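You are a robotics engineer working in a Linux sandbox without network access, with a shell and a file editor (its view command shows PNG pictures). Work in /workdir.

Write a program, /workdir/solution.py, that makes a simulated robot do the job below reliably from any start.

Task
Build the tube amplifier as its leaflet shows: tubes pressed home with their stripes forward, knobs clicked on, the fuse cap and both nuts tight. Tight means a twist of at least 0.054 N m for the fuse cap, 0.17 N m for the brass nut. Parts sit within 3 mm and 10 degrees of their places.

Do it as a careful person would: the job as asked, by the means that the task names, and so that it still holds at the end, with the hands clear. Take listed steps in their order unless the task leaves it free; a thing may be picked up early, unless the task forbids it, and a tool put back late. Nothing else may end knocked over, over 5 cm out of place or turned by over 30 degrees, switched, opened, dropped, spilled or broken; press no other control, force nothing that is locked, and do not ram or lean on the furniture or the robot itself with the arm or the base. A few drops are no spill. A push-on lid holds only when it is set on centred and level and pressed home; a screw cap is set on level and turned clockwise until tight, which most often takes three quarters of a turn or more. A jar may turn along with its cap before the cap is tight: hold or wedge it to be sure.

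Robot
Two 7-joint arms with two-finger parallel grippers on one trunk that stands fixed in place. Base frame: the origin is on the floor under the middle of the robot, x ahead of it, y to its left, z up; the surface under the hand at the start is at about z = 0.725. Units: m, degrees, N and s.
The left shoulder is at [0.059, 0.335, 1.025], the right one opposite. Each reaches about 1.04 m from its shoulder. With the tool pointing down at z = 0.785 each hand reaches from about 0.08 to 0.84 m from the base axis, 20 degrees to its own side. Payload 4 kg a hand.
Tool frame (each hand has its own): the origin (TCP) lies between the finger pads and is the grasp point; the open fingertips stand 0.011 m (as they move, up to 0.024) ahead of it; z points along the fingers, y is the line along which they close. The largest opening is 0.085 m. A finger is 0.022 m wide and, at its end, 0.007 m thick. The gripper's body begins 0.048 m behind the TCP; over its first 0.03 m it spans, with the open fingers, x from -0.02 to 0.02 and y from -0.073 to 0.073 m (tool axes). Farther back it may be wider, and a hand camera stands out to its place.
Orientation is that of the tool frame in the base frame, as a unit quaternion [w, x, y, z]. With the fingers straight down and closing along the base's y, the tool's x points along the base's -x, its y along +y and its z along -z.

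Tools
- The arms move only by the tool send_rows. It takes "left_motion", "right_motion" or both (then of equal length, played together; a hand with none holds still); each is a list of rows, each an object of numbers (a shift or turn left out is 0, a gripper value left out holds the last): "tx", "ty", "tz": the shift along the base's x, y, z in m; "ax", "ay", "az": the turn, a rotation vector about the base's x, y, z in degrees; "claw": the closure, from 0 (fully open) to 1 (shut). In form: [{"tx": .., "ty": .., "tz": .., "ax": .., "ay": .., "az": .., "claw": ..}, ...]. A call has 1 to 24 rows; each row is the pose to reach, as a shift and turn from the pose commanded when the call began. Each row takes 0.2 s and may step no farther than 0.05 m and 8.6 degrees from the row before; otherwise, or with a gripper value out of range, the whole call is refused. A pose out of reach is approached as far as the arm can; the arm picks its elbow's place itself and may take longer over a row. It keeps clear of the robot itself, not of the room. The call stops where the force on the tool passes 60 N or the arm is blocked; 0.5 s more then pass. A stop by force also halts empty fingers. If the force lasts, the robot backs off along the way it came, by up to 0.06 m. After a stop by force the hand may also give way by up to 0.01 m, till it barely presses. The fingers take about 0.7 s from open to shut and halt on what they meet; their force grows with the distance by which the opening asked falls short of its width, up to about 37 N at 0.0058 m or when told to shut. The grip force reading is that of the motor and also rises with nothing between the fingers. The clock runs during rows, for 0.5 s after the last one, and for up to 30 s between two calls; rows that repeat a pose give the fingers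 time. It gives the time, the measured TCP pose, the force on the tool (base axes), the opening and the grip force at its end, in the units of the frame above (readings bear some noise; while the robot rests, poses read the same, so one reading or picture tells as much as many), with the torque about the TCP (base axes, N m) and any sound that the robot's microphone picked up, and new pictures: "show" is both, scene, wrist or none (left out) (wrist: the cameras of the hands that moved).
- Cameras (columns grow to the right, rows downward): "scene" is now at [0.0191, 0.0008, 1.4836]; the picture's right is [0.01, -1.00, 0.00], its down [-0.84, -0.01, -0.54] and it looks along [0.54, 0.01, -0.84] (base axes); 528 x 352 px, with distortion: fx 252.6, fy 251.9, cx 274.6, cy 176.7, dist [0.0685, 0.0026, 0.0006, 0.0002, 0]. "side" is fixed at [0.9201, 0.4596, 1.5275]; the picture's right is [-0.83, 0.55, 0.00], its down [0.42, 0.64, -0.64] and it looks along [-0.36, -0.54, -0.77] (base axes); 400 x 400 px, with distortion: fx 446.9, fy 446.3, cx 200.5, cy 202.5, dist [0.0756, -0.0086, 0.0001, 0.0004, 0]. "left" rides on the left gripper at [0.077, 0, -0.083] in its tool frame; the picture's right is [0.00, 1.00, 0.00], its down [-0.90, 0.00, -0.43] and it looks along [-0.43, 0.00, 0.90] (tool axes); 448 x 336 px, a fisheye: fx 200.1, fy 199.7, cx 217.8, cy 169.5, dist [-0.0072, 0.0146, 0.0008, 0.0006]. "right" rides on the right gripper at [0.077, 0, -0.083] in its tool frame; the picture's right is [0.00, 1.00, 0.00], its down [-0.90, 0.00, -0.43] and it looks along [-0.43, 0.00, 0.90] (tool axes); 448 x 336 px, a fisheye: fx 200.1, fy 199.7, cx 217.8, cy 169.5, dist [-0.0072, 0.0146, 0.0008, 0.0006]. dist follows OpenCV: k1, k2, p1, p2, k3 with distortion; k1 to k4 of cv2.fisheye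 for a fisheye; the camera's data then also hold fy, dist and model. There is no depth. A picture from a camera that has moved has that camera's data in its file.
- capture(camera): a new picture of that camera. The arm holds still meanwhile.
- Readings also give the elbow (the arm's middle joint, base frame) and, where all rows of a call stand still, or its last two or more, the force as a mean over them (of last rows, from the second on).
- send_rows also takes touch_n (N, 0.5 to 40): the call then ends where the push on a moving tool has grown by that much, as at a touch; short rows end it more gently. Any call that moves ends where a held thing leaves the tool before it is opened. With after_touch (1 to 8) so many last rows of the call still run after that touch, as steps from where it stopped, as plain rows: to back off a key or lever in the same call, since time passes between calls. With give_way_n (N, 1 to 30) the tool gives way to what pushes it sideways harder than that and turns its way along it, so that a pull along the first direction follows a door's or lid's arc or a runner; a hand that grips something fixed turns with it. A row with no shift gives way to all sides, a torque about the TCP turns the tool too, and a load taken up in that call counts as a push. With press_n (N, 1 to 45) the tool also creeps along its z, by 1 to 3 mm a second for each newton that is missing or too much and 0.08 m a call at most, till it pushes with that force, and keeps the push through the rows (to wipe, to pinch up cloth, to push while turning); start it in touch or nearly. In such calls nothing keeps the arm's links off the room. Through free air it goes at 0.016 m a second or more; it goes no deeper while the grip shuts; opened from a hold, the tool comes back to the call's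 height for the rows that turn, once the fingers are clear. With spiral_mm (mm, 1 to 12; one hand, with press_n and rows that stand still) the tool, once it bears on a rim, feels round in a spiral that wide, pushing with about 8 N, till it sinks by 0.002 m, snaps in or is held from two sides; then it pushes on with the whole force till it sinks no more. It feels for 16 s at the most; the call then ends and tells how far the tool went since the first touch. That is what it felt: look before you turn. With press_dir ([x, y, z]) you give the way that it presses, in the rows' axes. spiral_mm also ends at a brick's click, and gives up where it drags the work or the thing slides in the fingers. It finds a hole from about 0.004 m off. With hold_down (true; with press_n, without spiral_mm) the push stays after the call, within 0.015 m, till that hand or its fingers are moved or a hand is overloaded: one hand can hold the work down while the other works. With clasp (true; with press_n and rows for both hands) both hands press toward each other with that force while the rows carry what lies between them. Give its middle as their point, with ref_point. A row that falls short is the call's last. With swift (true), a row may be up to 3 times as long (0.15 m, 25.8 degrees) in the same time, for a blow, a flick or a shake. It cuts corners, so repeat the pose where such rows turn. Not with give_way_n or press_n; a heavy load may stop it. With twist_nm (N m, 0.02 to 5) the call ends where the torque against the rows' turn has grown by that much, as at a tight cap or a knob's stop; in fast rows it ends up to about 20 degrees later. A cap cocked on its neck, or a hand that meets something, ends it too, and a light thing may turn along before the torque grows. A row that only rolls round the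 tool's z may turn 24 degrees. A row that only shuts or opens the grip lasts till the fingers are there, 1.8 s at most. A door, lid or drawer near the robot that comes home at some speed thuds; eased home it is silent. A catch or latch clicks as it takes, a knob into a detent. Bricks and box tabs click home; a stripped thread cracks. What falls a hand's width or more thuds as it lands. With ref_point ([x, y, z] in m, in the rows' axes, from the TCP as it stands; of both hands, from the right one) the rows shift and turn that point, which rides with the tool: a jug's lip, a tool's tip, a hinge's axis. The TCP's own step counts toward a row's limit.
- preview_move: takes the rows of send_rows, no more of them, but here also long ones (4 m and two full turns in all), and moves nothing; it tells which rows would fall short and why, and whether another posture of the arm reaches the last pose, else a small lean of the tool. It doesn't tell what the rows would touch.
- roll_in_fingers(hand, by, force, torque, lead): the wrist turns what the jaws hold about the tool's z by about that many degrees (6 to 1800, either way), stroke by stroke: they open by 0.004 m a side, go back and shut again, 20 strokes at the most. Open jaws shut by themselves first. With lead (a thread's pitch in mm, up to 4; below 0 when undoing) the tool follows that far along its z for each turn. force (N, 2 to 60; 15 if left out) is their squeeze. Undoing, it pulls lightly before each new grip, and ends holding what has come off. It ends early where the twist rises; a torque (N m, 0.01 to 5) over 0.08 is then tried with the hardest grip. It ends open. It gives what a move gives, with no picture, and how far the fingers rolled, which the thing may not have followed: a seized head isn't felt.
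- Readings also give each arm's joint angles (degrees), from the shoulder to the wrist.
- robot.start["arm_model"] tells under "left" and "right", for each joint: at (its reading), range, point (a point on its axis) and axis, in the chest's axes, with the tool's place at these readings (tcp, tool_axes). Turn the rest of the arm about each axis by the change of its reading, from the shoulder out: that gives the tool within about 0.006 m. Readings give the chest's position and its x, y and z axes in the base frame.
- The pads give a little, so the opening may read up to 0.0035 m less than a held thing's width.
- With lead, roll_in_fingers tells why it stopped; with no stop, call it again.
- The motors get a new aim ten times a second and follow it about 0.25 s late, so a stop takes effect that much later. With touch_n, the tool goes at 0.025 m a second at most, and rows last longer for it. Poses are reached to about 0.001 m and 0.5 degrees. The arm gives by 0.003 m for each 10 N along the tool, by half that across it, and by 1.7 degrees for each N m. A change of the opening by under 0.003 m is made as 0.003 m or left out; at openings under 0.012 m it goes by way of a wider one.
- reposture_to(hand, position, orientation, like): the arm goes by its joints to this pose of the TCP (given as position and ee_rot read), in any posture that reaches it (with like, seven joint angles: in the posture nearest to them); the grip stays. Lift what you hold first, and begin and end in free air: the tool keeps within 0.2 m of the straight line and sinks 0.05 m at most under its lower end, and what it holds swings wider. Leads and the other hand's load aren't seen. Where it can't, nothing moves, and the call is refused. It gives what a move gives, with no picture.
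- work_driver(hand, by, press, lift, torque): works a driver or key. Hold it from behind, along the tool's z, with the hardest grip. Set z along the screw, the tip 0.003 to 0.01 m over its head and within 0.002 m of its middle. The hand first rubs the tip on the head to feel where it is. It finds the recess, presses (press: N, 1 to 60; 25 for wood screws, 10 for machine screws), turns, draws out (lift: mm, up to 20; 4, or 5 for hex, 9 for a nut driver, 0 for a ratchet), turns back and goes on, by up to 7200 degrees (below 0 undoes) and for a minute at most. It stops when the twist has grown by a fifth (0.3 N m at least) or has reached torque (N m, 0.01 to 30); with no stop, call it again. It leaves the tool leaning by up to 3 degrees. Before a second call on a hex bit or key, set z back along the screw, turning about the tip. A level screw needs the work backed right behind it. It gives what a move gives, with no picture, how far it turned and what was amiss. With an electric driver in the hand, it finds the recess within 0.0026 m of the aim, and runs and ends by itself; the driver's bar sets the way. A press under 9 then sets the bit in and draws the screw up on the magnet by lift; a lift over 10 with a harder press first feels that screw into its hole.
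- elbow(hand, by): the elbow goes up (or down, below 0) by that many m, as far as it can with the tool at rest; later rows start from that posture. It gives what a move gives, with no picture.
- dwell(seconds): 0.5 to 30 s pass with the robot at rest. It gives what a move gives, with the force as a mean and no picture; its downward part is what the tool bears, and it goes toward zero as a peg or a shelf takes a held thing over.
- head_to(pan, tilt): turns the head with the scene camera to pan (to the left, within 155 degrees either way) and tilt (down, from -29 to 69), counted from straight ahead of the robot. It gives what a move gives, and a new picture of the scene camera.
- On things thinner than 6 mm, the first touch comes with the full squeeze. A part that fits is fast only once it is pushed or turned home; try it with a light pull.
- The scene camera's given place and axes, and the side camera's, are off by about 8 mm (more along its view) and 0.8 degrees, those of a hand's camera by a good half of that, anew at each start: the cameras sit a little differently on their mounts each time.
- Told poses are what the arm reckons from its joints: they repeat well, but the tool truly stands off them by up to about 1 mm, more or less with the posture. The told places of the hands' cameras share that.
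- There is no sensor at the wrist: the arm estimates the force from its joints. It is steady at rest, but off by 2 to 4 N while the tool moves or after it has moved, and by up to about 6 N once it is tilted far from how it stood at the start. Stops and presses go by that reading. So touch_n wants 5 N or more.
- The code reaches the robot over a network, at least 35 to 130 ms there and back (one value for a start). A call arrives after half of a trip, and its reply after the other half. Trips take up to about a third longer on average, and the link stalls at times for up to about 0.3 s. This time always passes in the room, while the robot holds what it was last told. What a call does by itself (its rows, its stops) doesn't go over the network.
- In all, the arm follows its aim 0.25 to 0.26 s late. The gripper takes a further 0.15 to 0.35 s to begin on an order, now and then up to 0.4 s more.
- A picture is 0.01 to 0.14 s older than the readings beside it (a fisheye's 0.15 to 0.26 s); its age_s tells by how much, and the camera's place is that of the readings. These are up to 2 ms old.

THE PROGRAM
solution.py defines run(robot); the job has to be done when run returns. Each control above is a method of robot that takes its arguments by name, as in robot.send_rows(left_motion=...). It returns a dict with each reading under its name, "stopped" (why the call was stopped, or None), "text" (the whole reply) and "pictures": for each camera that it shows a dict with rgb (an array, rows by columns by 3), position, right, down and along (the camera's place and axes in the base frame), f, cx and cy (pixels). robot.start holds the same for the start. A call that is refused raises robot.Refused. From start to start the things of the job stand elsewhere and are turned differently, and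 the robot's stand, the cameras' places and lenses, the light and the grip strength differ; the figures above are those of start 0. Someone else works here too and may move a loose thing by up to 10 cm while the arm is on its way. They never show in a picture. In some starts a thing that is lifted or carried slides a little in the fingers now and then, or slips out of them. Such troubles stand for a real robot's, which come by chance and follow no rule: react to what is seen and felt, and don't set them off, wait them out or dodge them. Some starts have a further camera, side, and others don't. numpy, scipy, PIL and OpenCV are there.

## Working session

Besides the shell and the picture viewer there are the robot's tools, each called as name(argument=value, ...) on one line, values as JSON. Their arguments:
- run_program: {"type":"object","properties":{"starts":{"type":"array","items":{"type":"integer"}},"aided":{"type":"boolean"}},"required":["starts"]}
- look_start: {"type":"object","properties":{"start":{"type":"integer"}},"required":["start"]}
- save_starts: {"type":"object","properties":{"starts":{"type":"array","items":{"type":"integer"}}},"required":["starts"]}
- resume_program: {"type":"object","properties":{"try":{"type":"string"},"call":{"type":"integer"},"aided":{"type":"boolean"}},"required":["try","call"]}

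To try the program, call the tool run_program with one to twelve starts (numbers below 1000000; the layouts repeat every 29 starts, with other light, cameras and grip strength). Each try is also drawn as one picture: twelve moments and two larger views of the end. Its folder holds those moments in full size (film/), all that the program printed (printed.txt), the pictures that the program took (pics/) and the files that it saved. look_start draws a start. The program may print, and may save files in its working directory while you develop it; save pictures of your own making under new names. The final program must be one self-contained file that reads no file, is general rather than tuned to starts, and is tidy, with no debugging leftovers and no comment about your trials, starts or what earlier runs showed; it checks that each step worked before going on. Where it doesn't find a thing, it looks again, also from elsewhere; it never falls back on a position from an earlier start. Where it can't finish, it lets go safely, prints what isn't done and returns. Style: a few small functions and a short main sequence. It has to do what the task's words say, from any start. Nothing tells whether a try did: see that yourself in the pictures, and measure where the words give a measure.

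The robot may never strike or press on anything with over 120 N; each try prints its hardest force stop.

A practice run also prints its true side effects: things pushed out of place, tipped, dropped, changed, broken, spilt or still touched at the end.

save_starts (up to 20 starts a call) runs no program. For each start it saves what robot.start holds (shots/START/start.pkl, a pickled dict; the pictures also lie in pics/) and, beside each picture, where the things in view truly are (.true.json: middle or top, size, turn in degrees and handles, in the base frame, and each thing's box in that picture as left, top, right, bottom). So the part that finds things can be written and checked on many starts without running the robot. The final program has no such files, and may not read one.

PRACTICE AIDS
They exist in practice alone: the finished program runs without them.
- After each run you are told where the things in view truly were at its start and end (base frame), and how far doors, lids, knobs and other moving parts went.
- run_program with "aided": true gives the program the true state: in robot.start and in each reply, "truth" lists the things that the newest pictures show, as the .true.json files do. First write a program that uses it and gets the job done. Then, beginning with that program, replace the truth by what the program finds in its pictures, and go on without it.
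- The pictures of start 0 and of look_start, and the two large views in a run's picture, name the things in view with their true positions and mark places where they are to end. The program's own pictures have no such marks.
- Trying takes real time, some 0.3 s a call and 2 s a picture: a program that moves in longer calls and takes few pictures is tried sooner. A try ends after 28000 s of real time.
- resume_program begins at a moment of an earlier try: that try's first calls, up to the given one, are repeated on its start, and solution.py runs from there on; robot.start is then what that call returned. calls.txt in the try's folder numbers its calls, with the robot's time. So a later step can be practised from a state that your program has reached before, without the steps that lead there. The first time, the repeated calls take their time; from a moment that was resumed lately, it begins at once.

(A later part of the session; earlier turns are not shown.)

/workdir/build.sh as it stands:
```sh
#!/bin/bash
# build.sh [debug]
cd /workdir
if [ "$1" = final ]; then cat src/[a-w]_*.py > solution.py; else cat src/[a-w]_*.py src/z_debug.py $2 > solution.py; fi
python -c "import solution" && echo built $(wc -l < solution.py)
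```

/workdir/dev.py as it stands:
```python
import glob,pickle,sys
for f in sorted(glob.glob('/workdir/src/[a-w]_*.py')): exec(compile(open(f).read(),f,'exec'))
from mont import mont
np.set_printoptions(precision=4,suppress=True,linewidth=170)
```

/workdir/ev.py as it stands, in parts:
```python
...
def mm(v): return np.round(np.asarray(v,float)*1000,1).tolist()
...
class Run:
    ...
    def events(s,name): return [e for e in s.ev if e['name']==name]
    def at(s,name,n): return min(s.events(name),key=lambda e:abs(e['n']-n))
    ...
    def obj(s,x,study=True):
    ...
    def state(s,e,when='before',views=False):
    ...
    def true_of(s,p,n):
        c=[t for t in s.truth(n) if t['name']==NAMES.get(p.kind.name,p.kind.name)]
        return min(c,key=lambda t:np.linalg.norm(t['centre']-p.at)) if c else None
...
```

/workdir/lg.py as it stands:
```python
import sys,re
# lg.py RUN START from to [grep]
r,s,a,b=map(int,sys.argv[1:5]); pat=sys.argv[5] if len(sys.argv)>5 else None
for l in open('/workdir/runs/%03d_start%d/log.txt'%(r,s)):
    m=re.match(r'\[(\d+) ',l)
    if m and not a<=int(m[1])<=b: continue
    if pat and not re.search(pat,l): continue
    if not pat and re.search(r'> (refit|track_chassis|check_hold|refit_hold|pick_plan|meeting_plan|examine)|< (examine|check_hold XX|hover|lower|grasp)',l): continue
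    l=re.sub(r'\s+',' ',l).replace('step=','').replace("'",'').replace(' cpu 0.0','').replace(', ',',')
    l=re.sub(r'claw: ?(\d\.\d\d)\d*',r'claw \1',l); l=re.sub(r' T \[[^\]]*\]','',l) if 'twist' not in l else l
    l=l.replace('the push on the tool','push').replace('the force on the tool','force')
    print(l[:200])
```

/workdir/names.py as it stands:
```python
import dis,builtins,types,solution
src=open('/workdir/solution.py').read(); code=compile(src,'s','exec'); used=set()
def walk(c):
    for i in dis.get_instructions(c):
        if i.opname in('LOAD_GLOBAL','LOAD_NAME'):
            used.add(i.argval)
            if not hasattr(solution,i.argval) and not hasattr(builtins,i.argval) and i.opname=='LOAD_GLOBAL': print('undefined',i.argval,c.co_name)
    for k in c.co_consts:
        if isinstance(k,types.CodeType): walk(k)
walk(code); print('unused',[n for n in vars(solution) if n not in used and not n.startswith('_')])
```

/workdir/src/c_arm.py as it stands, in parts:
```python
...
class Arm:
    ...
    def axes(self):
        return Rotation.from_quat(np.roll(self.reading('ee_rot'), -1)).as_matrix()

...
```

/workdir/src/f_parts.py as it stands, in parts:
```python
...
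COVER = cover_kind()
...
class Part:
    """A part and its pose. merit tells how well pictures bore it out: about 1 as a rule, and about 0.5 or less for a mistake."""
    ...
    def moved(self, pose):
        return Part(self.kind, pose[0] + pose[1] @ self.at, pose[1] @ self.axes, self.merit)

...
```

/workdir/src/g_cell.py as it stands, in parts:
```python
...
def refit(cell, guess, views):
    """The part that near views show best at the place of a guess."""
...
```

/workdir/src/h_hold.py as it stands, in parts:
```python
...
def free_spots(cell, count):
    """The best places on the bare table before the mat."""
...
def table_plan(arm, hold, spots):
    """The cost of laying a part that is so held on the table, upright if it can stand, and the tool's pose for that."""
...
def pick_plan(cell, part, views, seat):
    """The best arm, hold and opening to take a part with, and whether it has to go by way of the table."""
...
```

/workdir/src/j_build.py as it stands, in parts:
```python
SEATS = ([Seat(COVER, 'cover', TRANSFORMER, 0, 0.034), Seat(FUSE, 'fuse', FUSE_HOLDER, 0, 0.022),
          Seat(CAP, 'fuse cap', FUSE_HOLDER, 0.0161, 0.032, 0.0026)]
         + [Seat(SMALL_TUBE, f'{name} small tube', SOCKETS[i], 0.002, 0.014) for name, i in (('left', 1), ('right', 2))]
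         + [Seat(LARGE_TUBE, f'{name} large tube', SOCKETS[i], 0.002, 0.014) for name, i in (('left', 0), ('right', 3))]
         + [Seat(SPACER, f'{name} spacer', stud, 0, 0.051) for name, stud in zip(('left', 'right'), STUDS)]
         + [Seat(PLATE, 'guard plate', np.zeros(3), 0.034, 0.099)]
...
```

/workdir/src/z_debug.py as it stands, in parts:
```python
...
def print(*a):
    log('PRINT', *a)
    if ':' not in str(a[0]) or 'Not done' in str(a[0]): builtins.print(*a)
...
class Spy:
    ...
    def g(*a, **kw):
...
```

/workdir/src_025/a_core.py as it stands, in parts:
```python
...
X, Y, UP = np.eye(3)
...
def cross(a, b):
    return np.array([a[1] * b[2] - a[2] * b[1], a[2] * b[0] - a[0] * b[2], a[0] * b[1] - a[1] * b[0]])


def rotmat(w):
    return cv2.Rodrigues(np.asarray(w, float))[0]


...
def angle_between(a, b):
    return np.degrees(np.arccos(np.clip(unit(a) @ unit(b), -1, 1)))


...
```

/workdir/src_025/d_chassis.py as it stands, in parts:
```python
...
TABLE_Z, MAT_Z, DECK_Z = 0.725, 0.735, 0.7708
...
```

View /workdir/o.png

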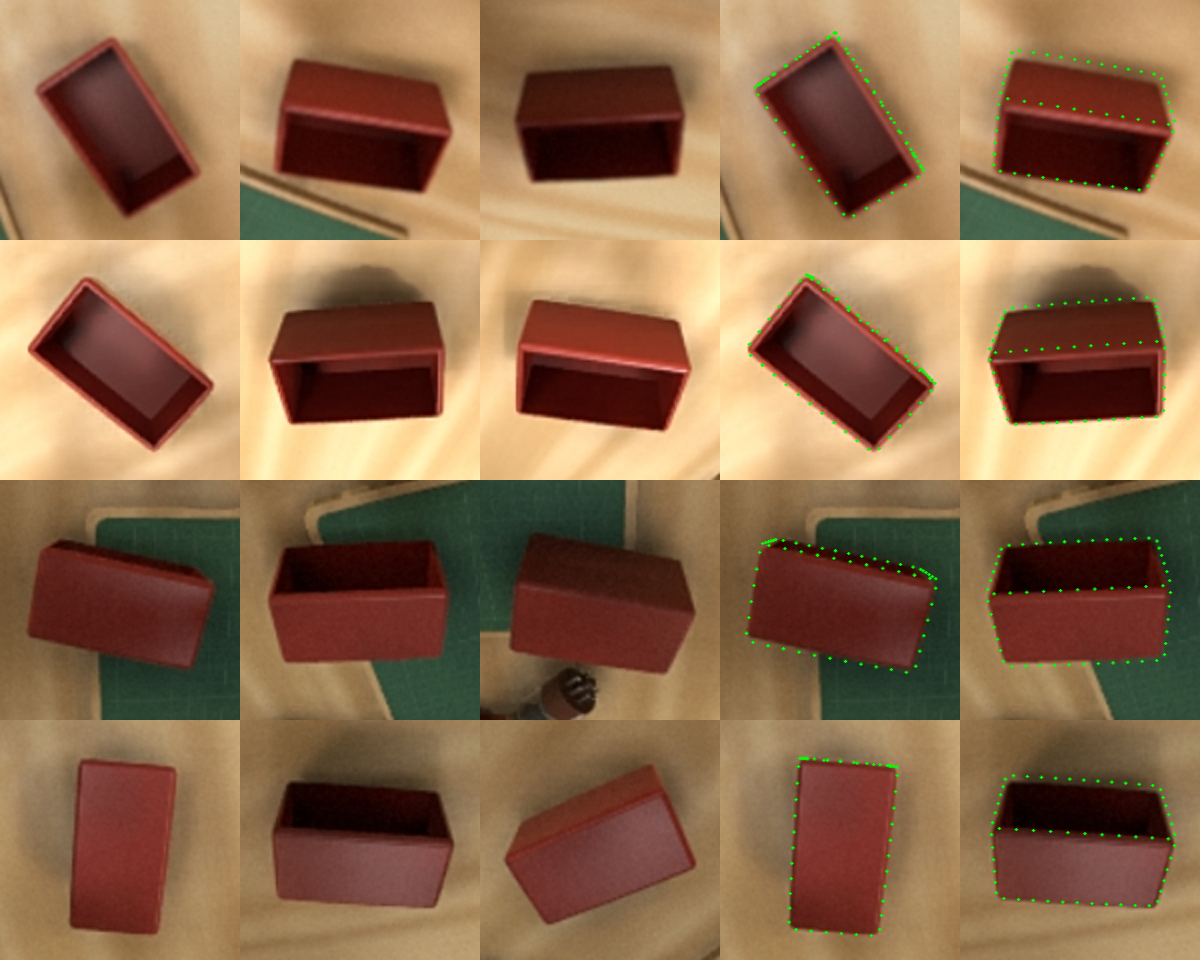

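```bash
cd /workdir; python lg.py 26 54 100 160 'refit|pick_plan|grasp|PRINT' | cut -c1-220; python lg.py 26 56 100 260 'refit|pick_plan|grasp|PRINT' | cut -c1-220
```

```text
[105 221s] < grasp cpu 0.6 
[106 223s] PRINT cover: the cover slipped out of the fingers 
[117 241s] > refit <cover [543.2,180.6,756.0] tilt 0 m 2.00> (v110 v113 v117) 
[117 241s] < refit <cover [544.4,198.8,778.9] tilt 49 m 0.30> cpu 2.1 err [9.4,-31.2,22.9] tilt 49/90 yaw 78/-13.0 
[127 261s] > refit <cover [534.7,232.5,755.1] tilt 180 m 0.83> (v120 v123 v127) 
[127 261s] < refit <cover [534.0,229.6,755.0] tilt 2 m 0.87> cpu 1.9 err [-1.0,-0.4,-1.0] tilt 2/90 yaw -12/-13.0 
[127 261s] > pick_plan <cover [534.0,229.6,755.0] tilt 2 m 0.87> (v120 v123 v127) cover 
[127 261s] < pick_plan (left <hold cover long lean -10 at [0.0,0.0,6.8]> ([0.534,0.231,0.762] z[-0.04,-0.21,-0.98]) 0.085 True) cpu 15.8 
[127 261s] > grasp left <cover [534.0,229.6,755.0] tilt 2 m 0.87> <hold cover long lean -10 at [0.0,0.0,6.8]> ([0.534,0.231,0.762] z[-0.04,-0.21,-0.98]) 0.085 cover 
[134 293s] < grasp cpu 0.7 
[149 322s] > refit <cover [406.5,223.0,746.4] tilt 0 m 2.00> (v142 v145 v149) 
[149 322s] < refit <cover [407.0,222.8,743.5] tilt 91 m 0.92> cpu 1.7 err [-1.0,0.8,-2.5] tilt 91/90 yaw 70/-110.0 
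[149 322s] > pick_plan <cover [407.0,222.8,743.5] tilt 91 m 0.92> (v142 v145 v149) cover 
[149 322s] < pick_plan (right <hold cover long lean -40 at [0.0,0.0,6.8]> ([0.402,0.225,0.748] z[0.73,-0.26,-0.63]) 0.085 True) cpu 13.9 
[149 322s] > grasp right <cover [407.0,222.8,743.5] tilt 91 m 0.92> <hold cover long lean -40 at [0.0,0.0,6.8]> ([0.402,0.225,0.748] z[0.73,-0.26,-0.63]) 0.085 cover 
[158 358s] ! grasp Trouble(the right hand did not get to [0.364 0.238 0.781]) 
[158 358s] PRINT cover: the right hand did not get to [0.364 0.238 0.781] 
[106 226s] < grasp cpu 0.6 
[107 227s] PRINT cover: the cover slipped out of the fingers 
[120 246s] > refit <cover [553.0,203.8,772.8] tilt 0 m 2.00> (v112 v115 v120) 
[120 246s] < refit <cover [552.8,188.1,770.5] tilt 92 m 0.01> cpu 2.1 err [107.8,2.1,25.5] tilt 92/180 yaw -170/-72.0 
[130 271s] > refit <cover [449.3,188.9,745.4] tilt 7 m 0.46> (v123 v126 v130) 
[130 271s] < refit <cover [443.8,186.6,741.7] tilt 1 m 0.72> cpu 2.0 err [-1.2,0.6,-3.3] tilt 1/180 yaw -71/-72.0 
[130 271s] > pick_plan <cover [443.8,186.6,741.7] tilt 1 m 0.72> (v123 v126 v130) cover 
[130 271s] < pick_plan (left <hold cover top lean 0 at [0.0,0.0,20.3]> ([0.444,0.187,0.762] z[-0.02,-0.01,-1.0]) 0.062 False) cpu 1.4 
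[130 271s] > grasp left <cover [443.8,186.6,741.7] tilt 1 m 0.72> <hold cover top lean 0 at [0.0,0.0,20.3]> ([0.444,0.187,0.762] z[-0.02,-0.01,-1.0]) 0.062 cover 
[137 287s] < grasp cpu 0.6 
[152 369s] PRINT cover: the cover does not go on to its place 
[169 404s] > refit <cover [388.2,-38.0,741.9] tilt 0 m 2.00> (v162 v165 v169) 
[169 404s] < refit <cover [388.1,-38.2,741.7] tilt 4 m 0.76> cpu 1.9 err [-275.9,-69.2,-101.3] tilt 4/178 yaw -160/-90.0 
[169 404s] > pick_plan <cover [388.1,-38.2,741.7] tilt 4 m 0.76> (v162 v165 v169) cover 
[169 404s] < pick_plan (left <hold cover top lean 0 at [0.0,0.0,20.3]> ([0.389,-0.039,0.762] z[-0.03,0.06,-1.0]) 0.062 False) cpu 1.4 
[169 404s] > grasp left <cover [388.1,-38.2,741.7] tilt 4 m 0.76> <hold cover top lean 0 at [0.0,0.0,20.3]> ([0.389,-0.039,0.762] z[-0.03,0.06,-1.0]) 0.062 cover 
[177 424s] < grasp cpu 1.1 
[194 513s] PRINT cover: the cover does not go on to its place 
[213 550s] > refit <cover [387.5,-38.2,741.4] tilt 0 m 2.00> (v205 v209 v213) 
[213 550s] < refit <cover [388.5,-37.9,741.2] tilt 2 m 0.79> cpu 1.8 err [0.5,1.1,-3.8] tilt 2/180 yaw -160/20.0 
[213 550s] > pick_plan <cover [388.5,-37.9,741.2] tilt 2 m 0.79> (v205 v209 v213) cover 
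[213 550s] < pick_plan (left <hold cover top lean 0 at [0.0,0.0,20.3]> ([0.389,-0.039,0.761] z[-0.01,0.03,-1.0]) 0.062 False) cpu 1.4 
[213 550s] > grasp left <cover [388.5,-37.9,741.2] tilt 2 m 0.79> <hold cover top lean 0 at [0.0,0.0,20.3]> ([0.389,-0.039,0.761] z[-0.01,0.03,-1.0]) 0.062 cover 
[221 570s] < grasp cpu 1.1 
[238 660s] PRINT cover: the cover does not go on to its place 
[255 693s] > refit <cover [387.7,-37.3,741.3] tilt 0 m 2.00> (v248 v251 v255) 
[255 693s] < refit <cover [388.1,-36.6,743.3] tilt 4 m 0.76> cpu 1.1 err [-274.9,-68.6,-101.7] tilt 4/180 yaw 20/-90.0 
[255 693s] > pick_plan <cover [388.1,-36.6,743.3] tilt 4 m 0.76> (v248 v251 v255) cover 
[255 693s] < pick_plan (left <hold cover top lean 0 at [0.0,0.0,20.3]> ([0.388,-0.038,0.764] z[-0.02,0.06,-1.0]) 0.062 False) cpu 1.0 
[255 693s] > grasp left <cover [388.1,-36.6,743.3] tilt 4 m 0.76> <hold cover top lean 0 at [0.0,0.0,20.3]> ([0.388,-0.038,0.764] z[-0.02,0.06,-1.0]) 0.062 cover 
```

```bash
cd /workdir; cat > t31.py <<'E'
from ev import *
r=Run(26,56); e=r.at('refit',130); c=r.state(e); _,g,V=r.obj(e['args']); p=refit(c,g,V); print(mm(p.at),p.tilt,p.merit)
for k in range(3):
    c.parts=[q for q in c.parts if q.kind is not COVER]+[p]; t0=time.time()
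    arm,h,pose,op,st=pick_plan(c,p,V,SEATS[0]); print(arm.name,h.style,h.lean,angle_between(pose[1][:,2],-UP),op,st,time.time()-t0)
    if not st: break
    cost,pose=table_plan(arm,h,free_spots(c,2)); p=h.moved(pose); print(' laid',cost,mm(p.at),p.tilt,angle_between(pose[1][:,2],-UP))
    # rests
    z=p.axes[2]; i=np.abs(z).argmax(); up=p.axes[:,i]*np.sign(z[i]); R=rotmat(cross(up,UP)); p=Part(COVER,np.r_[p.at[:2],TABLE_Z+COVER.size[i]/2],R@p.axes,1)
r=Run(26,57)
for e in [e for e in r.events('refit') if e['n']>=925][:4]:
    c=r.state(e); _,g,V=r.obj(e['args']); p=refit(c,g,V); t=r.true_of(p,e['n']); print(e['n'],mm(g.at),p.kind.name,mm(p.at),round(p.tilt),round(p.merit,2),mm(t['centre']),t['tilt'])
    if p.merit>0.5:
        c.parts=c.parts+[p]
        try: arm,h,pose,op,st=pick_plan(c,p,V,c.seats[0]); print('  ',arm.name,h.style,h.lean,angle_between(pose[1][:,2],-UP),op,st)
        except Trouble as t: print(t)
E
python t31.py
```

```text
[444.6, 186.8, 741.0] 177.86149056403352 0.6539365069317973
left long 139.99999999985997 41.830413880081665 0.085 True 19.26432752609253
 laid 6.675322447757935 [387.9, -37.6, 746.0] 90.00000000005001 49.99999999990612
left long -49.99999999994999 40.00000000018658 0.085 True 14.58264970779419
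 laid 1.2345679012343767 [427.9, 102.4, 745.0] 0.00011459347208369784 49.99999999999612
left top 0.0 0.00011459347208369784 0.062 False 1.1125719547271729
932 [360.3, -172.6, 808.6] nut [358.5, -176.7, 814.0] 45 1.06 [358.0, -177.0, 815.0] 48
   right top -29.999999999969994 19.830516877581754 0.042499999999999996 True
952 [357.9, -176.7, 813.2] nut [361.2, -184.6, 813.1] 90 1.06 [360.0, -185.0, 814.0] 89
   right top 29.999999999969994 60.11500074264246 0.042499999999999996 True
1015 [221.0, 264.0, 738.3] nut [222.3, 263.8, 737.3] 40 0.08 [364.0, -186.0, 815.0] 90
1026 [360.2, -183.2, 812.6] nut [364.8, -185.8, 812.7] 90 0.9 [364.0, -186.0, 815.0] 90
   right top 29.999999999969994 61.24444767134513 0.042499999999999996 True
```

```bash
cd /workdir; ./build.sh debug; python names.py; cp -r src src_027; du -sh runs; df -h /workdir | tail -1
```

```text
built 2159
unused []
3.3G	runs
/dev/vda        252G  5.0G   77G   7% /
```

run_program(starts=[33,56,57,47,101,102,104,107,110,112,116,119], aided=true)

```text
start 33: the program ran to its end; ended at 3199 s after 1616 calls; force stops 0; side effects: band tee was pushed out of place; picture: runs/027_start33/film.png
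truly, at the start (base frame, m): amplifier chassis middle [0.627, -0.095, 0.778], turned -90.0 degrees; transformer cover middle [0.53, 0.188, 0.751], turned 79.0 degrees; guard plate middle [0.767, -0.096, 0.749], turned -90.0 degrees; spacer middle [0.537, -0.314, 0.752], turned -28.0 degrees; spacer middle [0.612, -0.329, 0.752], turned -157.0 degrees; large tube middle [0.754, 0.272, 0.743], turned -88.0 degrees; large tube middle [0.779, 0.083, 0.787], turned -90.0 degrees; small tube middle [0.64, 0.142, 0.75], turned 143.0 degrees; small tube middle [0.431, 0.13, 0.741], turned 172.0 degrees; brass nut middle [0.605, -0.364, 0.741], turned 77.0 degrees; brass nut middle [0.541, -0.38, 0.731], turned 28.0 degrees; amplifier knob middle [0.734, -0.356, 0.743], turned 141.0 degrees; amplifier knob middle [0.672, -0.288, 0.743], turned 48.0 degrees; amplifier knob middle [0.659, -0.334, 0.743], turned 176.0 degrees; fuse cap middle [0.51, -0.267, 0.735], turned -90.0 degrees; green work mat middle [0.672, -0.095, 0.738], turned -90.0 degrees
truly, at the end (base frame, m): amplifier chassis middle [0.627, -0.095, 0.778], turned -91.0 degrees; transformer cover middle [0.678, -0.066, 0.791], turned -91.0 degrees; guard plate middle [0.621, -0.096, 0.807], turned 89.0 degrees; spacer middle [0.62, -0.212, 0.788], turned -75.0 degrees; spacer middle [0.623, 0.022, 0.788], turned 14.0 degrees; large tube middle [0.621, -0.159, 0.821], turned -90.0 degrees; large tube middle [0.623, -0.031, 0.821], turned -91.0 degrees; small tube middle [0.621, -0.117, 0.811], turned -92.0 degrees; small tube middle [0.622, -0.073, 0.811], turned -91.0 degrees; brass nut middle [0.62, -0.212, 0.816], turned -12.0 degrees; brass nut middle [0.624, 0.022, 0.816], turned 40.0 degrees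; amplifier knob middle [0.574, -0.154, 0.782], turned 28.0 degrees; amplifier knob middle [0.575, -0.094, 0.782], turned -1.0 degrees; amplifier knob middle [0.576, -0.034, 0.782], turned 113.0 degrees; fuse cap middle [0.676, -0.171, 0.797], turned 122.0 degrees; orange t-shirt middle [0.619, 0.221, 0.751], its own corners (two of the hem, then the upper outer ends) [[0.648, 0.216, 0.726], [0.574, 0.364, 0.734], [0.737, 0.318, 0.726], [0.661, 0.24, 0.726]], the middle of its top edge [0.698, 0.25, 0.727], 25% lying open
The amplifier is built.
t 3199 calls 1616 real 4261 cpu 637 rss 297

start 56: the program ran to its end; ended at 2559 s after 1269 calls; force stops 0; side effects: none; picture: runs/027_start56/film.png
truly, at the start (base frame, m): amplifier chassis middle [0.613, 0.002, 0.778], turned -90.0 degrees; transformer cover middle [0.533, 0.219, 0.755], turned -66.0 degrees; fuse middle [0.763, -0.238, 0.751], turned -90.0 degrees; guard plate middle [0.753, 0.002, 0.749], turned -90.0 degrees; spacer middle [0.51, -0.185, 0.742], turned 173.0 degrees; spacer middle [0.584, -0.25, 0.752], turned 139.0 degrees; large tube middle [0.877, 0.298, 0.744], turned -159.0 degrees; large tube middle [0.763, 0.181, 0.787], turned -90.0 degrees; small tube middle [0.703, 0.289, 0.74], turned -105.0 degrees; small tube middle [0.633, 0.218, 0.75], turned -16.0 degrees; brass nut middle [0.717, -0.175, 0.741], turned -168.0 degrees; brass nut middle [0.508, -0.252, 0.736], turned 100.0 degrees; amplifier knob middle [0.703, -0.231, 0.743], turned 74.0 degrees; amplifier knob middle [0.505, -0.003, 0.733], turned -178.0 degrees; amplifier knob middle [0.551, -0.165, 0.743], turned -113.0 degrees; fuse cap middle [0.773, -0.281, 0.735], turned 22.0 degrees
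truly, at the end (base frame, m): amplifier chassis middle [0.614, 0.002, 0.778], turned -90.0 degrees; transformer cover middle [0.664, 0.033, 0.791], turned 90.0 degrees; fuse middle [0.664, -0.072, 0.787], turned -150.0 degrees; guard plate middle [0.609, 0.003, 0.807], turned -90.0 degrees; spacer middle [0.609, -0.114, 0.788], turned 127.0 degrees; spacer middle [0.609, 0.12, 0.788], turned 29.0 degrees; large tube middle [0.609, 0.066, 0.821], turned -91.0 degrees; large tube middle [0.609, -0.062, 0.821], turned -90.0 degrees; small tube middle [0.609, 0.024, 0.811], turned -89.0 degrees; small tube middle [0.609, -0.02, 0.811], turned -90.0 degrees; brass nut middle [0.609, 0.119, 0.816], turned 152.0 degrees; brass nut middle [0.609, -0.115, 0.816], turned 161.0 degrees; amplifier knob middle [0.562, 0.002, 0.782], turned -11.0 degrees; amplifier knob middle [0.562, 0.062, 0.782], turned 178.0 degrees; amplifier knob middle [0.562, -0.058, 0.782], turned -30.0 degrees; fuse cap middle [0.664, -0.073, 0.797], turned -101.0 degrees
The amplifier is built.
t 2559 calls 1269 real 3569 cpu 463 rss 297

start 57: the program ran to its end; ended at 2253 s after 1110 calls; force stops 0; side effects: none; picture: runs/027_start57/film.png
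truly, at the start (base frame, m): amplifier chassis middle [0.474, -0.145, 0.775], turned -163.0 degrees; transformer cover middle [0.528, 0.116, 0.755], turned 104.0 degrees; guard plate middle [0.703, -0.148, 0.749], turned -90.0 degrees; spacer middle [0.668, -0.357, 0.752], turned -121.0 degrees; spacer middle [0.458, -0.341, 0.742], turned -49.0 degrees; large tube middle [0.776, 0.081, 0.747], turned -85.0 degrees; large tube middle [0.713, 0.031, 0.787], turned -90.0 degrees; small tube middle [0.571, 0.039, 0.75], turned -53.0 degrees; small tube middle [0.507, 0.02, 0.75], turned 9.0 degrees; brass nut middle [0.622, -0.301, 0.741], turned -47.0 degrees; brass nut middle [0.617, -0.425, 0.737], turned -108.0 degrees; amplifier knob middle [0.454, -0.423, 0.733], turned 18.0 degrees; amplifier knob middle [0.588, -0.377, 0.743], turned -7.0 degrees; amplifier knob middle [0.747, -0.407, 0.743], turned 104.0 degrees; fuse cap middle [0.506, -0.414, 0.745], turned 142.0 degrees; folded orange t-shirt middle [0.593, -0.591, 0.756], turned -89.0 degrees
truly, at the end (base frame, m): amplifier chassis middle [0.472, -0.144, 0.775], turned -164.0 degrees; transformer cover middle [0.512, -0.183, 0.789], turned -164.0 degrees; guard plate middle [0.47, -0.139, 0.804], turned -164.0 degrees; spacer middle [0.583, -0.107, 0.789], turned 123.0 degrees; spacer middle [0.357, -0.171, 0.781], turned -75.0 degrees; large tube middle [0.407, -0.157, 0.816], turned -164.0 degrees; large tube middle [0.53, -0.122, 0.82], turned -166.0 degrees; small tube middle [0.49, -0.133, 0.808], turned -165.0 degrees; small tube middle [0.448, -0.145, 0.807], turned -166.0 degrees; brass nut middle [0.581, -0.107, 0.817], turned -140.0 degrees; brass nut middle [0.356, -0.171, 0.809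], turned -1.0 degrees; amplifier knob middle [0.457, -0.094, 0.778], turned 58.0 degrees; amplifier knob middle [0.4, -0.11, 0.776], turned -15.0 degrees; amplifier knob middle [0.515, -0.077, 0.78], turned 81.0 degrees; fuse cap middle [0.413, -0.212, 0.792], turned -89.0 degrees; orange t-shirt middle [0.629, 0.283, 0.752], its own corners (two of the hem, then the upper outer ends) [[0.613, 0.214, 0.726], [0.518, 0.349, 0.732], [0.655, 0.36, 0.727], [0.642, 0.281, 0.726]], the middle of its top edge [0.656, 0.345, 0.731], 20% lying open
The amplifier is built.
t 2253 calls 1110 real 3471 cpu 382 rss 294

start 47: the program ran to its end; ended at 2076 s after 1086 calls; force stops 0; side effects: none; picture: runs/027_start47/film.png
truly, at the start (base frame, m): amplifier chassis middle [0.613, -0.148, 0.778], turned -90.0 degrees; transformer cover middle [0.525, 0.076, 0.755], turned -79.0 degrees; guard plate middle [0.753, -0.148, 0.749], turned -90.0 degrees; spacer middle [0.585, -0.383, 0.752], turned 3.0 degrees; spacer middle [0.807, -0.274, 0.742], turned 126.0 degrees; large tube middle [0.763, 0.095, 0.787], turned -90.0 degrees; large tube middle [0.763, 0.031, 0.787], turned -90.0 degrees; small tube middle [0.667, 0.139, 0.74], turned 87.0 degrees; small tube middle [0.605, 0.022, 0.75], turned 88.0 degrees; brass nut middle [0.652, -0.427, 0.736], turned 63.0 degrees; brass nut middle [0.731, -0.368, 0.741], turned -5.0 degrees; amplifier knob middle [0.562, -0.344, 0.743], turned -169.0 degrees; amplifier knob middle [0.501, -0.407, 0.733], turned -113.0 degrees; amplifier knob middle [0.795, -0.337, 0.743], turned -116.0 degrees; fuse cap middle [0.676, -0.317, 0.745], turned 19.0 degrees; orange t-shirt middle [0.679, 0.283, 0.752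], its own corners (two of the hem, then the upper outer ends) [[0.663, 0.214, 0.726], [0.568, 0.349, 0.732], [0.705, 0.36, 0.727], [0.692, 0.281, 0.726]], the middle of its top edge [0.706, 0.346, 0.731], 20% lying open
truly, at the end (base frame, m): amplifier chassis middle [0.613, -0.148, 0.778], turned -90.0 degrees; transformer cover middle [0.662, -0.118, 0.791], turned -90.0 degrees; guard plate middle [0.609, -0.148, 0.807], turned -90.0 degrees; spacer middle [0.608, -0.031, 0.788], turned -133.0 degrees; spacer middle [0.609, -0.265, 0.788], turned -132.0 degrees; large tube middle [0.609, -0.212, 0.821], turned -91.0 degrees; large tube middle [0.608, -0.084, 0.821], turned -91.0 degrees; small tube middle [0.609, -0.17, 0.811], turned -89.0 degrees; small tube middle [0.608, -0.126, 0.811], turned -90.0 degrees; brass nut middle [0.609, -0.265, 0.816], turned -80.0 degrees; brass nut middle [0.608, -0.031, 0.816], turned -73.0 degrees; amplifier knob middle [0.561, -0.148, 0.782], turned 81.0 degrees; amplifier knob middle [0.562, -0.208, 0.782], turned -122.0 degrees; amplifier knob middle [0.561, -0.088, 0.782], turned -123.0 degrees; fuse cap middle [0.664, -0.223, 0.797], turned 157.0 degrees; orange t-shirt middle [0.68, 0.282, 0.751], its own corners (two of the hem, then the upper outer ends) [[0.663, 0.214, 0.726], [0.567, 0.348, 0.732], [0.705, 0.36, 0.727], [0.692, 0.281, 0.726]], the middle of its top edge [0.707, 0.346, 0.731], 20% lying open
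The amplifier is built.
t 2076 calls 1086 real 3148 cpu 344 rss 297

start 101: the program ran to its end; ended at 2137 s after 1122 calls; force stops 0; side effects: none; picture: runs/027_start101/film.png
truly, at the start (base frame, m): amplifier chassis middle [0.51, 0.027, 0.775], turned 2.0 degrees; transformer cover middle [0.5, 0.19, 0.752], turned -119.0 degrees; fuse middle [0.759, -0.222, 0.751], turned -90.0 degrees; guard plate middle [0.749, 0.018, 0.749], turned -90.0 degrees; spacer middle [0.776, -0.197, 0.752], turned -78.0 degrees; spacer middle [0.719, -0.132, 0.752], turned -91.0 degrees; large tube middle [0.759, 0.261, 0.787], turned -90.0 degrees; large tube middle [0.624, 0.264, 0.754], turned 2.0 degrees; small tube middle [0.566, 0.267, 0.75], turned -19.0 degrees; small tube middle [0.569, 0.182, 0.751], turned -20.0 degrees; brass nut middle [0.691, 0.014, 0.741], turned -153.0 degrees; brass nut middle [0.798, -0.278, 0.731], turned 42.0 degrees; amplifier knob middle [0.529, -0.232, 0.743], turned -98.0 degrees; amplifier knob middle [0.583, -0.089, 0.743], turned 40.0 degrees; amplifier knob middle [0.602, -0.244, 0.743], turned 117.0 degrees; fuse cap middle [0.635, -0.088, 0.745], turned -70.0 degrees
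truly, at the end (base frame, m): amplifier chassis middle [0.507, 0.026, 0.775], turned 0.0 degrees; transformer cover middle [0.475, 0.076, 0.786], turned -180.0 degrees; fuse middle [0.581, 0.077, 0.788], turned 1.0 degrees; guard plate middle [0.505, 0.022, 0.804], turned 0.0 degrees; spacer middle [0.623, 0.022, 0.791], turned 65.0 degrees; spacer middle [0.39, 0.021, 0.778], turned -150.0 degrees; large tube middle [0.569, 0.022, 0.821], turned 14.0 degrees; large tube middle [0.441, 0.021, 0.814], turned -1.0 degrees; small tube middle [0.527, 0.022, 0.808], turned 1.0 degrees; small tube middle [0.483, 0.021, 0.806], turned 2.0 degrees; brass nut middle [0.388, 0.021, 0.806], turned 71.0 degrees; brass nut middle [0.622, 0.022, 0.819], turned 179.0 degrees; amplifier knob middle [0.507, -0.026, 0.778], turned 90.0 degrees; amplifier knob middle [0.447, -0.026, 0.775], turned 72.0 degrees; amplifier knob middle [0.567, -0.025, 0.782], turned 92.0 degrees; fuse cap middle [0.581, 0.077, 0.798], turned 134.0 degrees
The amplifier is built.
t 2137 calls 1122 real 3310 cpu 354 rss 297

start 102: the program ran to its end; ended at 2153 s after 1087 calls; force stops 0; side effects: none; picture: runs/027_start102/film.png
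truly, at the start (base frame, m): amplifier chassis middle [0.563, -0.048, 0.778], turned -90.0 degrees; transformer cover middle [0.52, 0.232, 0.753], turned -18.0 degrees; guard plate middle [0.703, -0.048, 0.749], turned -90.0 degrees; spacer middle [0.676, -0.342, 0.732], turned -179.0 degrees; spacer middle [0.567, -0.29, 0.752], turned 117.0 degrees; large tube middle [0.713, 0.195, 0.787], turned -90.0 degrees; large tube middle [0.713, 0.131, 0.787], turned -90.0 degrees; small tube middle [0.667, 0.287, 0.74], turned 163.0 degrees; small tube middle [0.559, 0.158, 0.75], turned -34.0 degrees; brass nut middle [0.455, -0.001, 0.735], turned -83.0 degrees; brass nut middle [0.459, -0.314, 0.736], turned 85.0 degrees; amplifier knob middle [0.505, -0.243, 0.743], turned -91.0 degrees; amplifier knob middle [0.498, -0.288, 0.743], turned -90.0 degrees; amplifier knob middle [0.674, -0.264, 0.743], turned 165.0 degrees; fuse cap middle [0.743, -0.204, 0.745], turned -57.0 degrees; orange t-shirt middle [0.629, 0.383, 0.752], its own corners (two of the hem, then the upper outer ends) [[0.613, 0.314, 0.726], [0.518, 0.449, 0.732], [0.655, 0.46, 0.727], [0.642, 0.381, 0.726]], the middle of its top edge [0.656, 0.445, 0.731], 20% lying open
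truly, at the end (base frame, m): amplifier chassis middle [0.564, -0.047, 0.778], turned -90.0 degrees; transformer cover middle [0.615, -0.017, 0.791], turned -90.0 degrees; guard plate middle [0.559, -0.047, 0.807], turned -90.0 degrees; spacer middle [0.559, -0.164, 0.788], turned 137.0 degrees; spacer middle [0.559, 0.07, 0.788], turned 15.0 degrees; large tube middle [0.559, -0.111, 0.821], turned -89.0 degrees; large tube middle [0.559, 0.017, 0.821], turned -90.0 degrees; small tube middle [0.559, -0.069, 0.811], turned -90.0 degrees; small tube middle [0.559, -0.025, 0.811], turned -89.0 degrees; brass nut middle [0.559, 0.07, 0.816], turned -8.0 degrees; brass nut middle [0.559, -0.164, 0.816], turned -23.0 degrees; amplifier knob middle [0.512, -0.107, 0.782], turned 159.0 degrees; amplifier knob middle [0.512, 0.013, 0.782], turned -158.0 degrees; amplifier knob middle [0.512, -0.047, 0.782], turned 45.0 degrees; fuse cap middle [0.614, -0.122, 0.797], turned 70.0 degrees; orange t-shirt middle [0.629, 0.383, 0.752], its own corners (two of the hem, then the upper outer ends) [[0.613, 0.314, 0.726], [0.518, 0.449, 0.732], [0.655, 0.46, 0.727], [0.642, 0.381, 0.726]], the middle of its top edge [0.657, 0.446, 0.731], 21% lying open
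The amplifier is built.
t 2152 calls 1087 real 3423 cpu 396 rss 298

start 104: the program ran to its end; ended at 2219 s after 1119 calls; force stops 0; side effects: none; picture: runs/027_start104/film.png
truly, at the start (base frame, m): amplifier chassis middle [0.454, -0.13, 0.774], turned -175.0 degrees; transformer cover middle [0.444, 0.052, 0.751], turned -78.0 degrees; guard plate middle [0.703, -0.098, 0.749], turned -90.0 degrees; spacer middle [0.534, -0.337, 0.752], turned -69.0 degrees; spacer middle [0.517, -0.287, 0.752], turned 72.0 degrees; large tube middle [0.727, 0.216, 0.744], turned 1.0 degrees; large tube middle [0.713, 0.081, 0.787], turned -90.0 degrees; small tube middle [0.622, 0.194, 0.74], turned 80.0 degrees; small tube middle [0.628, 0.081, 0.776], turned -90.0 degrees; brass nut middle [0.657, -0.278, 0.741], turned 89.0 degrees; brass nut middle [0.758, -0.357, 0.736], turned 92.0 degrees; amplifier knob middle [0.701, -0.255, 0.743], turned -103.0 degrees; amplifier knob middle [0.486, -0.342, 0.743], turned 35.0 degrees; amplifier knob middle [0.539, -0.378, 0.739], turned -160.0 degrees; fuse cap middle [0.621, -0.32, 0.745], turned -64.0 degrees; orange t-shirt middle [0.629, 0.333, 0.752], its own corners (two of the hem, then the upper outer ends) [[0.613, 0.264, 0.726], [0.518, 0.399, 0.732], [0.655, 0.41, 0.727], [0.642, 0.331, 0.726]], the middle of its top edge [0.656, 0.395, 0.731], 20% lying open
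truly, at the end (base frame, m): amplifier chassis middle [0.452, -0.13, 0.774], turned -176.0 degrees; transformer cover middle [0.484, -0.178, 0.789], turned -176.0 degrees; guard plate middle [0.45, -0.125, 0.804], turned -176.0 degrees; spacer middle [0.335, -0.134, 0.778], turned -134.0 degrees; spacer middle [0.567, -0.116, 0.79], turned 92.0 degrees; large tube middle [0.513, -0.12, 0.82], turned -174.0 degrees; large tube middle [0.386, -0.13, 0.814], turned -175.0 degrees; small tube middle [0.428, -0.127, 0.806], turned -175.0 degrees; small tube middle [0.472, -0.123, 0.808], turned -174.0 degrees; brass nut middle [0.566, -0.116, 0.818], turned -16.0 degrees; brass nut middle [0.333, -0.134, 0.806], turned -61.0 degrees; amplifier knob middle [0.508, -0.074, 0.781], turned 51.0 degrees; amplifier knob middle [0.448, -0.078, 0.778], turned 80.0 degrees; amplifier knob middle [0.388, -0.083, 0.775], turned 117.0 degrees; fuse cap middle [0.38, -0.186, 0.789], turned 168.0 degrees; orange t-shirt middle [0.63, 0.332, 0.751], its own corners (two of the hem, then the upper outer ends) [[0.613, 0.264, 0.726], [0.517, 0.398, 0.732], [0.655, 0.41, 0.727], [0.642, 0.331, 0.726]], the middle of its top edge [0.657, 0.396, 0.731], 20% lying open
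The amplifier is built.
t 2220 calls 1119 real 3333 cpu 445 rss 297

start 107: the program ran to its end; ended at 2405 s after 1222 calls; force stops 0; side effects: none; picture: runs/027_start107/film.png
truly, at the start (base frame, m): amplifier chassis middle [0.505, -0.008, 0.774], turned -25.0 degrees; transformer cover middle [0.54, 0.199, 0.755], turned -86.0 degrees; guard plate middle [0.753, 0.002, 0.749], turned -90.0 degrees; spacer middle [0.675, -0.238, 0.752], turned -140.0 degrees; spacer middle [0.75, -0.158, 0.752], turned -145.0 degrees; large tube middle [0.847, 0.253, 0.743], turned -43.0 degrees; large tube middle [0.629, 0.207, 0.753], turned -145.0 degrees; small tube middle [0.719, 0.324, 0.74], turned 79.0 degrees; small tube middle [0.62, 0.304, 0.74], turned 84.0 degrees; brass nut middle [0.759, -0.203, 0.741], turned -145.0 degrees; brass nut middle [0.615, -0.236, 0.741], turned -53.0 degrees; amplifier knob middle [0.503, -0.236, 0.733], turned 2.0 degrees; amplifier knob middle [0.693, -0.091, 0.743], turned -54.0 degrees; amplifier knob middle [0.545, -0.282, 0.737], turned 130.0 degrees; fuse cap middle [0.722, -0.282, 0.735], turned -169.0 degrees; orange t-shirt middle [0.679, 0.433, 0.752], its own corners (two of the hem, then the upper outer ends) [[0.663, 0.364, 0.726], [0.568, 0.499, 0.732], [0.705, 0.509, 0.727], [0.692, 0.431, 0.726]], the middle of its top edge [0.707, 0.495, 0.731], 20% lying open
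truly, at the end (base frame, m): amplifier chassis middle [0.504, -0.008, 0.774], turned -25.0 degrees; transformer cover middle [0.498, 0.05, 0.787], turned -25.0 degrees; guard plate middle [0.5, -0.013, 0.804], turned 155.0 degrees; spacer middle [0.607, -0.063, 0.79], turned 33.0 degrees; spacer middle [0.396, 0.038, 0.779], turned -68.0 degrees; large tube middle [0.442, 0.015, 0.814], turned -26.0 degrees; large tube middle [0.557, -0.04, 0.82], turned -24.0 degrees; small tube middle [0.48, -0.003, 0.806], turned -27.0 degrees; small tube middle [0.52, -0.022, 0.808], turned -24.0 degrees; brass nut middle [0.394, 0.037, 0.807], turned -102.0 degrees; brass nut middle [0.605, -0.063, 0.817], turned -121.0 degrees; amplifier knob middle [0.481, -0.055, 0.777], turned 62.0 degrees; amplifier knob middle [0.427, -0.03, 0.774], turned -27.0 degrees; amplifier knob middle [0.536, -0.081, 0.78], turned 171.0 degrees; fuse cap middle [0.592, 0.005, 0.798], turned -63.0 degrees; folded orange t-shirt middle [0.643, -0.441, 0.756], turned -89.0 degrees
The amplifier is built.
t 2405 calls 1222 real 3475 cpu 446 rss 298

start 110: the program ran to its end; ended at 2248 s after 1063 calls; force stops 0; side effects: none; picture: runs/027_start110/film.png
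truly, at the start (base frame, m): amplifier chassis middle [0.483, -0.107, 0.775], turned 11.0 degrees; transformer cover middle [0.564, 0.097, 0.755], turned 109.0 degrees; guard plate middle [0.704, -0.097, 0.749], turned -90.0 degrees; spacer middle [0.597, -0.242, 0.752], turned 161.0 degrees; spacer middle [0.766, -0.181, 0.737], turned 1.0 degrees; large tube middle [0.714, 0.146, 0.787], turned -90.0 degrees; large tube middle [0.714, 0.082, 0.787], turned -90.0 degrees; small tube middle [0.629, 0.146, 0.776], turned -90.0 degrees; small tube middle [0.451, 0.149, 0.746], turned 139.0 degrees; brass nut middle [0.646, 0.022, 0.741], turned -89.0 degrees; brass nut middle [0.613, -0.378, 0.736], turned 139.0 degrees; amplifier knob middle [0.51, -0.253, 0.743], turned 110.0 degrees; amplifier knob middle [0.515, -0.307, 0.743], turned 172.0 degrees; amplifier knob middle [0.654, -0.312, 0.743], turned -162.0 degrees; fuse cap middle [0.661, -0.356, 0.745], turned -137.0 degrees; green work mat middle [0.609, -0.097, 0.738], turned -90.0 degrees
truly, at the end (base frame, m): amplifier chassis middle [0.485, -0.108, 0.775], turned 12.0 degrees; transformer cover middle [0.445, -0.066, 0.787], turned -168.0 degrees; guard plate middle [0.486, -0.112, 0.805], turned 11.0 degrees; spacer middle [0.371, -0.136, 0.782], turned -59.0 degrees; spacer middle [0.601, -0.089, 0.789], turned -47.0 degrees; large tube middle [0.422, -0.125, 0.817], turned 9.0 degrees; large tube middle [0.547, -0.1, 0.82], turned 11.0 degrees; small tube middle [0.463, -0.117, 0.807], turned 13.0 degrees; small tube middle [0.507, -0.108, 0.809], turned 14.0 degrees; brass nut middle [0.37, -0.136, 0.81], turned 144.0 degrees; brass nut middle [0.599, -0.089, 0.817], turned 144.0 degrees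; amplifier knob middle [0.436, -0.171, 0.778], turned 144.0 degrees; amplifier knob middle [0.495, -0.159, 0.779], turned 12.0 degrees; amplifier knob middle [0.554, -0.147, 0.781], turned -113.0 degrees; fuse cap middle [0.548, -0.044, 0.796], turned -148.0 degrees; orange t-shirt middle [0.629, 0.333, 0.752], its own corners (two of the hem, then the upper outer ends) [[0.613, 0.264, 0.726], [0.518, 0.399, 0.732], [0.655, 0.409, 0.727], [0.642, 0.331, 0.726]], the middle of its top edge [0.657, 0.395, 0.731], 20% lying open
The amplifier is built.
t 2248 calls 1063 real 3504 cpu 402 rss 294

start 112: the program ran to its end; ended at 2268 s after 1120 calls; force stops 0; side effects: none; picture: runs/027_start112/film.png
truly, at the start (base frame, m): amplifier chassis middle [0.522, -0.021, 0.775], turned -27.0 degrees; transformer cover middle [0.541, 0.255, 0.755], turned -23.0 degrees; fuse middle [0.763, -0.238, 0.751], turned -90.0 degrees; guard plate middle [0.753, 0.002, 0.749], turned -90.0 degrees; spacer middle [0.66, -0.247, 0.752], turned -13.0 degrees; spacer middle [0.61, -0.249, 0.752], turned -28.0 degrees; large tube middle [0.763, 0.245, 0.787], turned -90.0 degrees; large tube middle [0.763, 0.181, 0.787], turned -90.0 degrees; small tube middle [0.567, 0.327, 0.741], turned -45.0 degrees; small tube middle [0.634, 0.186, 0.75], turned -11.0 degrees; brass nut middle [0.506, -0.276, 0.731], turned -97.0 degrees; brass nut middle [0.807, -0.08, 0.736], turned -88.0 degrees; amplifier knob middle [0.506, -0.178, 0.733], turned -76.0 degrees; amplifier knob middle [0.652, -0.205, 0.743], turned -139.0 degrees; amplifier knob middle [0.729, -0.238, 0.743], turned 101.0 degrees; fuse cap middle [0.723, -0.195, 0.745], turned -78.0 degrees
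truly, at the end (base frame, m): amplifier chassis middle [0.519, -0.022, 0.775], turned -28.0 degrees; transformer cover middle [0.515, 0.037, 0.788], turned -28.0 degrees; fuse middle [0.608, -0.013, 0.788], turned 48.0 degrees; guard plate middle [0.515, -0.027, 0.804], turned 152.0 degrees; spacer middle [0.413, 0.028, 0.78], turned 3.0 degrees; spacer middle [0.62, -0.081, 0.79], turned -34.0 degrees; large tube middle [0.459, 0.003, 0.815], turned -31.0 degrees; large tube middle [0.572, -0.056, 0.821], turned -27.0 degrees; small tube middle [0.535, -0.037, 0.808], turned -28.0 degrees; small tube middle [0.496, -0.016, 0.807], turned -29.0 degrees; brass nut middle [0.412, 0.028, 0.808], turned -44.0 degrees; brass nut middle [0.619, -0.081, 0.817], turned -20.0 degrees; amplifier knob middle [0.495, -0.068, 0.778], turned -22.0 degrees; amplifier knob middle [0.442, -0.04, 0.775], turned 16.0 degrees; amplifier knob middle [0.548, -0.096, 0.78], turned 113.0 degrees; fuse cap middle [0.608, -0.013, 0.798], turned 115.0 degrees
The amplifier is built.
t 2268 calls 1120 real 3491 cpu 440 rss 294

start 116: the program ran to its end; ended at 2379 s after 1166 calls; force stops 0; side effects: none; picture: runs/027_start116/film.png
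truly, at the start (base frame, m): amplifier chassis middle [0.614, -0.002, 0.778], turned -90.0 degrees; transformer cover middle [0.55, 0.203, 0.755], turned 84.0 degrees; guard plate middle [0.754, -0.003, 0.749], turned -90.0 degrees; spacer middle [0.565, -0.245, 0.752], turned 119.0 degrees; spacer middle [0.52, -0.214, 0.752], turned -91.0 degrees; large tube middle [0.766, 0.24, 0.787], turned -90.0 degrees; large tube middle [0.765, 0.176, 0.787], turned -90.0 degrees; small tube middle [0.623, 0.24, 0.752], turned 172.0 degrees; small tube middle [0.62, 0.177, 0.752], turned 177.0 degrees; brass nut middle [0.721, -0.22, 0.741], turned -43.0 degrees; brass nut middle [0.804, -0.262, 0.737], turned 131.0 degrees; amplifier knob middle [0.595, -0.186, 0.743], turned -125.0 degrees; amplifier knob middle [0.508, -0.089, 0.739], turned 14.0 degrees; amplifier knob middle [0.71, -0.264, 0.743], turned -21.0 degrees; fuse cap middle [0.613, -0.254, 0.745], turned 76.0 degrees; orange t-shirt middle [0.679, 0.433, 0.752], its own corners (two of the hem, then the upper outer ends) [[0.663, 0.364, 0.726], [0.568, 0.499, 0.732], [0.705, 0.509, 0.727], [0.692, 0.431, 0.726]], the middle of its top edge [0.707, 0.495, 0.731], 20% lying open
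truly, at the end (base frame, m): amplifier chassis middle [0.615, -0.001, 0.778], turned -90.0 degrees; transformer cover middle [0.665, 0.027, 0.791], turned -92.0 degrees; guard plate middle [0.61, -0.001, 0.807], turned -90.0 degrees; spacer middle [0.611, 0.115, 0.788], turned 134.0 degrees; spacer middle [0.609, -0.119, 0.788], turned 119.0 degrees; large tube middle [0.609, -0.065, 0.821], turned -90.0 degrees; large tube middle [0.61, 0.063, 0.821], turned -90.0 degrees; small tube middle [0.61, 0.021, 0.811], turned -92.0 degrees; small tube middle [0.61, -0.023, 0.811], turned -90.0 degrees; brass nut middle [0.611, 0.116, 0.816], turned -69.0 degrees; brass nut middle [0.609, -0.118, 0.816], turned 6.0 degrees; amplifier knob middle [0.563, -0.001, 0.782], turned 99.0 degrees; amplifier knob middle [0.563, 0.059, 0.782], turned -46.0 degrees; amplifier knob middle [0.562, -0.061, 0.782], turned -138.0 degrees; fuse cap middle [0.664, -0.077, 0.797], turned -138.0 degrees; folded orange t-shirt middle [0.643, -0.441, 0.756], turned -89.0 degrees
The amplifier is built.
t 2379 calls 1166 real 3558 cpu 464 rss 298

start 119: the program ran to its end; ended at 2024 s after 1008 calls; force stops 0; side effects: none; picture: runs/027_start119/film.png
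truly, at the start (base frame, m): amplifier chassis middle [0.46, -0.057, 0.774], turned -172.0 degrees; transformer cover middle [0.456, 0.172, 0.75], turned 54.0 degrees; fuse middle [0.724, -0.323, 0.751], turned -89.0 degrees; guard plate middle [0.711, -0.083, 0.749], turned -89.0 degrees; spacer middle [0.644, -0.138, 0.752], turned -100.0 degrees; spacer middle [0.494, -0.274, 0.752], turned -155.0 degrees; large tube middle [0.718, 0.16, 0.787], turned -89.0 degrees; large tube middle [0.719, 0.096, 0.787], turned -89.0 degrees; small tube middle [0.557, 0.168, 0.75], turned 94.0 degrees; small tube middle [0.59, 0.103, 0.75], turned 165.0 degrees; brass nut middle [0.736, -0.243, 0.741], turned 98.0 degrees; brass nut middle [0.604, -0.286, 0.741], turned 13.0 degrees; amplifier knob middle [0.653, -0.215, 0.743], turned -178.0 degrees; amplifier knob middle [0.588, -0.198, 0.743], turned 66.0 degrees; amplifier knob middle [0.659, -0.28, 0.743], turned 133.0 degrees; fuse cap middle [0.495, -0.222, 0.745], turned 86.0 degrees
truly, at the end (base frame, m): amplifier chassis middle [0.459, -0.057, 0.774], turned -173.0 degrees; transformer cover middle [0.494, -0.103, 0.789], turned 7.0 degrees; fuse middle [0.39, -0.116, 0.78], turned -172.0 degrees; guard plate middle [0.456, -0.052, 0.803], turned -173.0 degrees; spacer middle [0.573, -0.037, 0.79], turned -22.0 degrees; spacer middle [0.342, -0.067, 0.778], turned 128.0 degrees; large tube middle [0.393, -0.06, 0.814], turned -173.0 degrees; large tube middle [0.52, -0.044, 0.82], turned -176.0 degrees; small tube middle [0.435, -0.055, 0.806], turned -172.0 degrees; small tube middle [0.479, -0.049, 0.808], turned -174.0 degrees; brass nut middle [0.572, -0.037, 0.818], turned 86.0 degrees; brass nut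 middle [0.341, -0.067, 0.806], turned 127.0 degrees; amplifier knob middle [0.393, -0.013, 0.775], turned -161.0 degrees; amplifier knob middle [0.512, 0.002, 0.781], turned -142.0 degrees; amplifier knob middle [0.452, -0.005, 0.778], turned 103.0 degrees; fuse cap middle [0.39, -0.116, 0.79], turned -3.0 degrees
The amplifier is built.
t 2024 calls 1008 real 3245 cpu 366 rss 295
```

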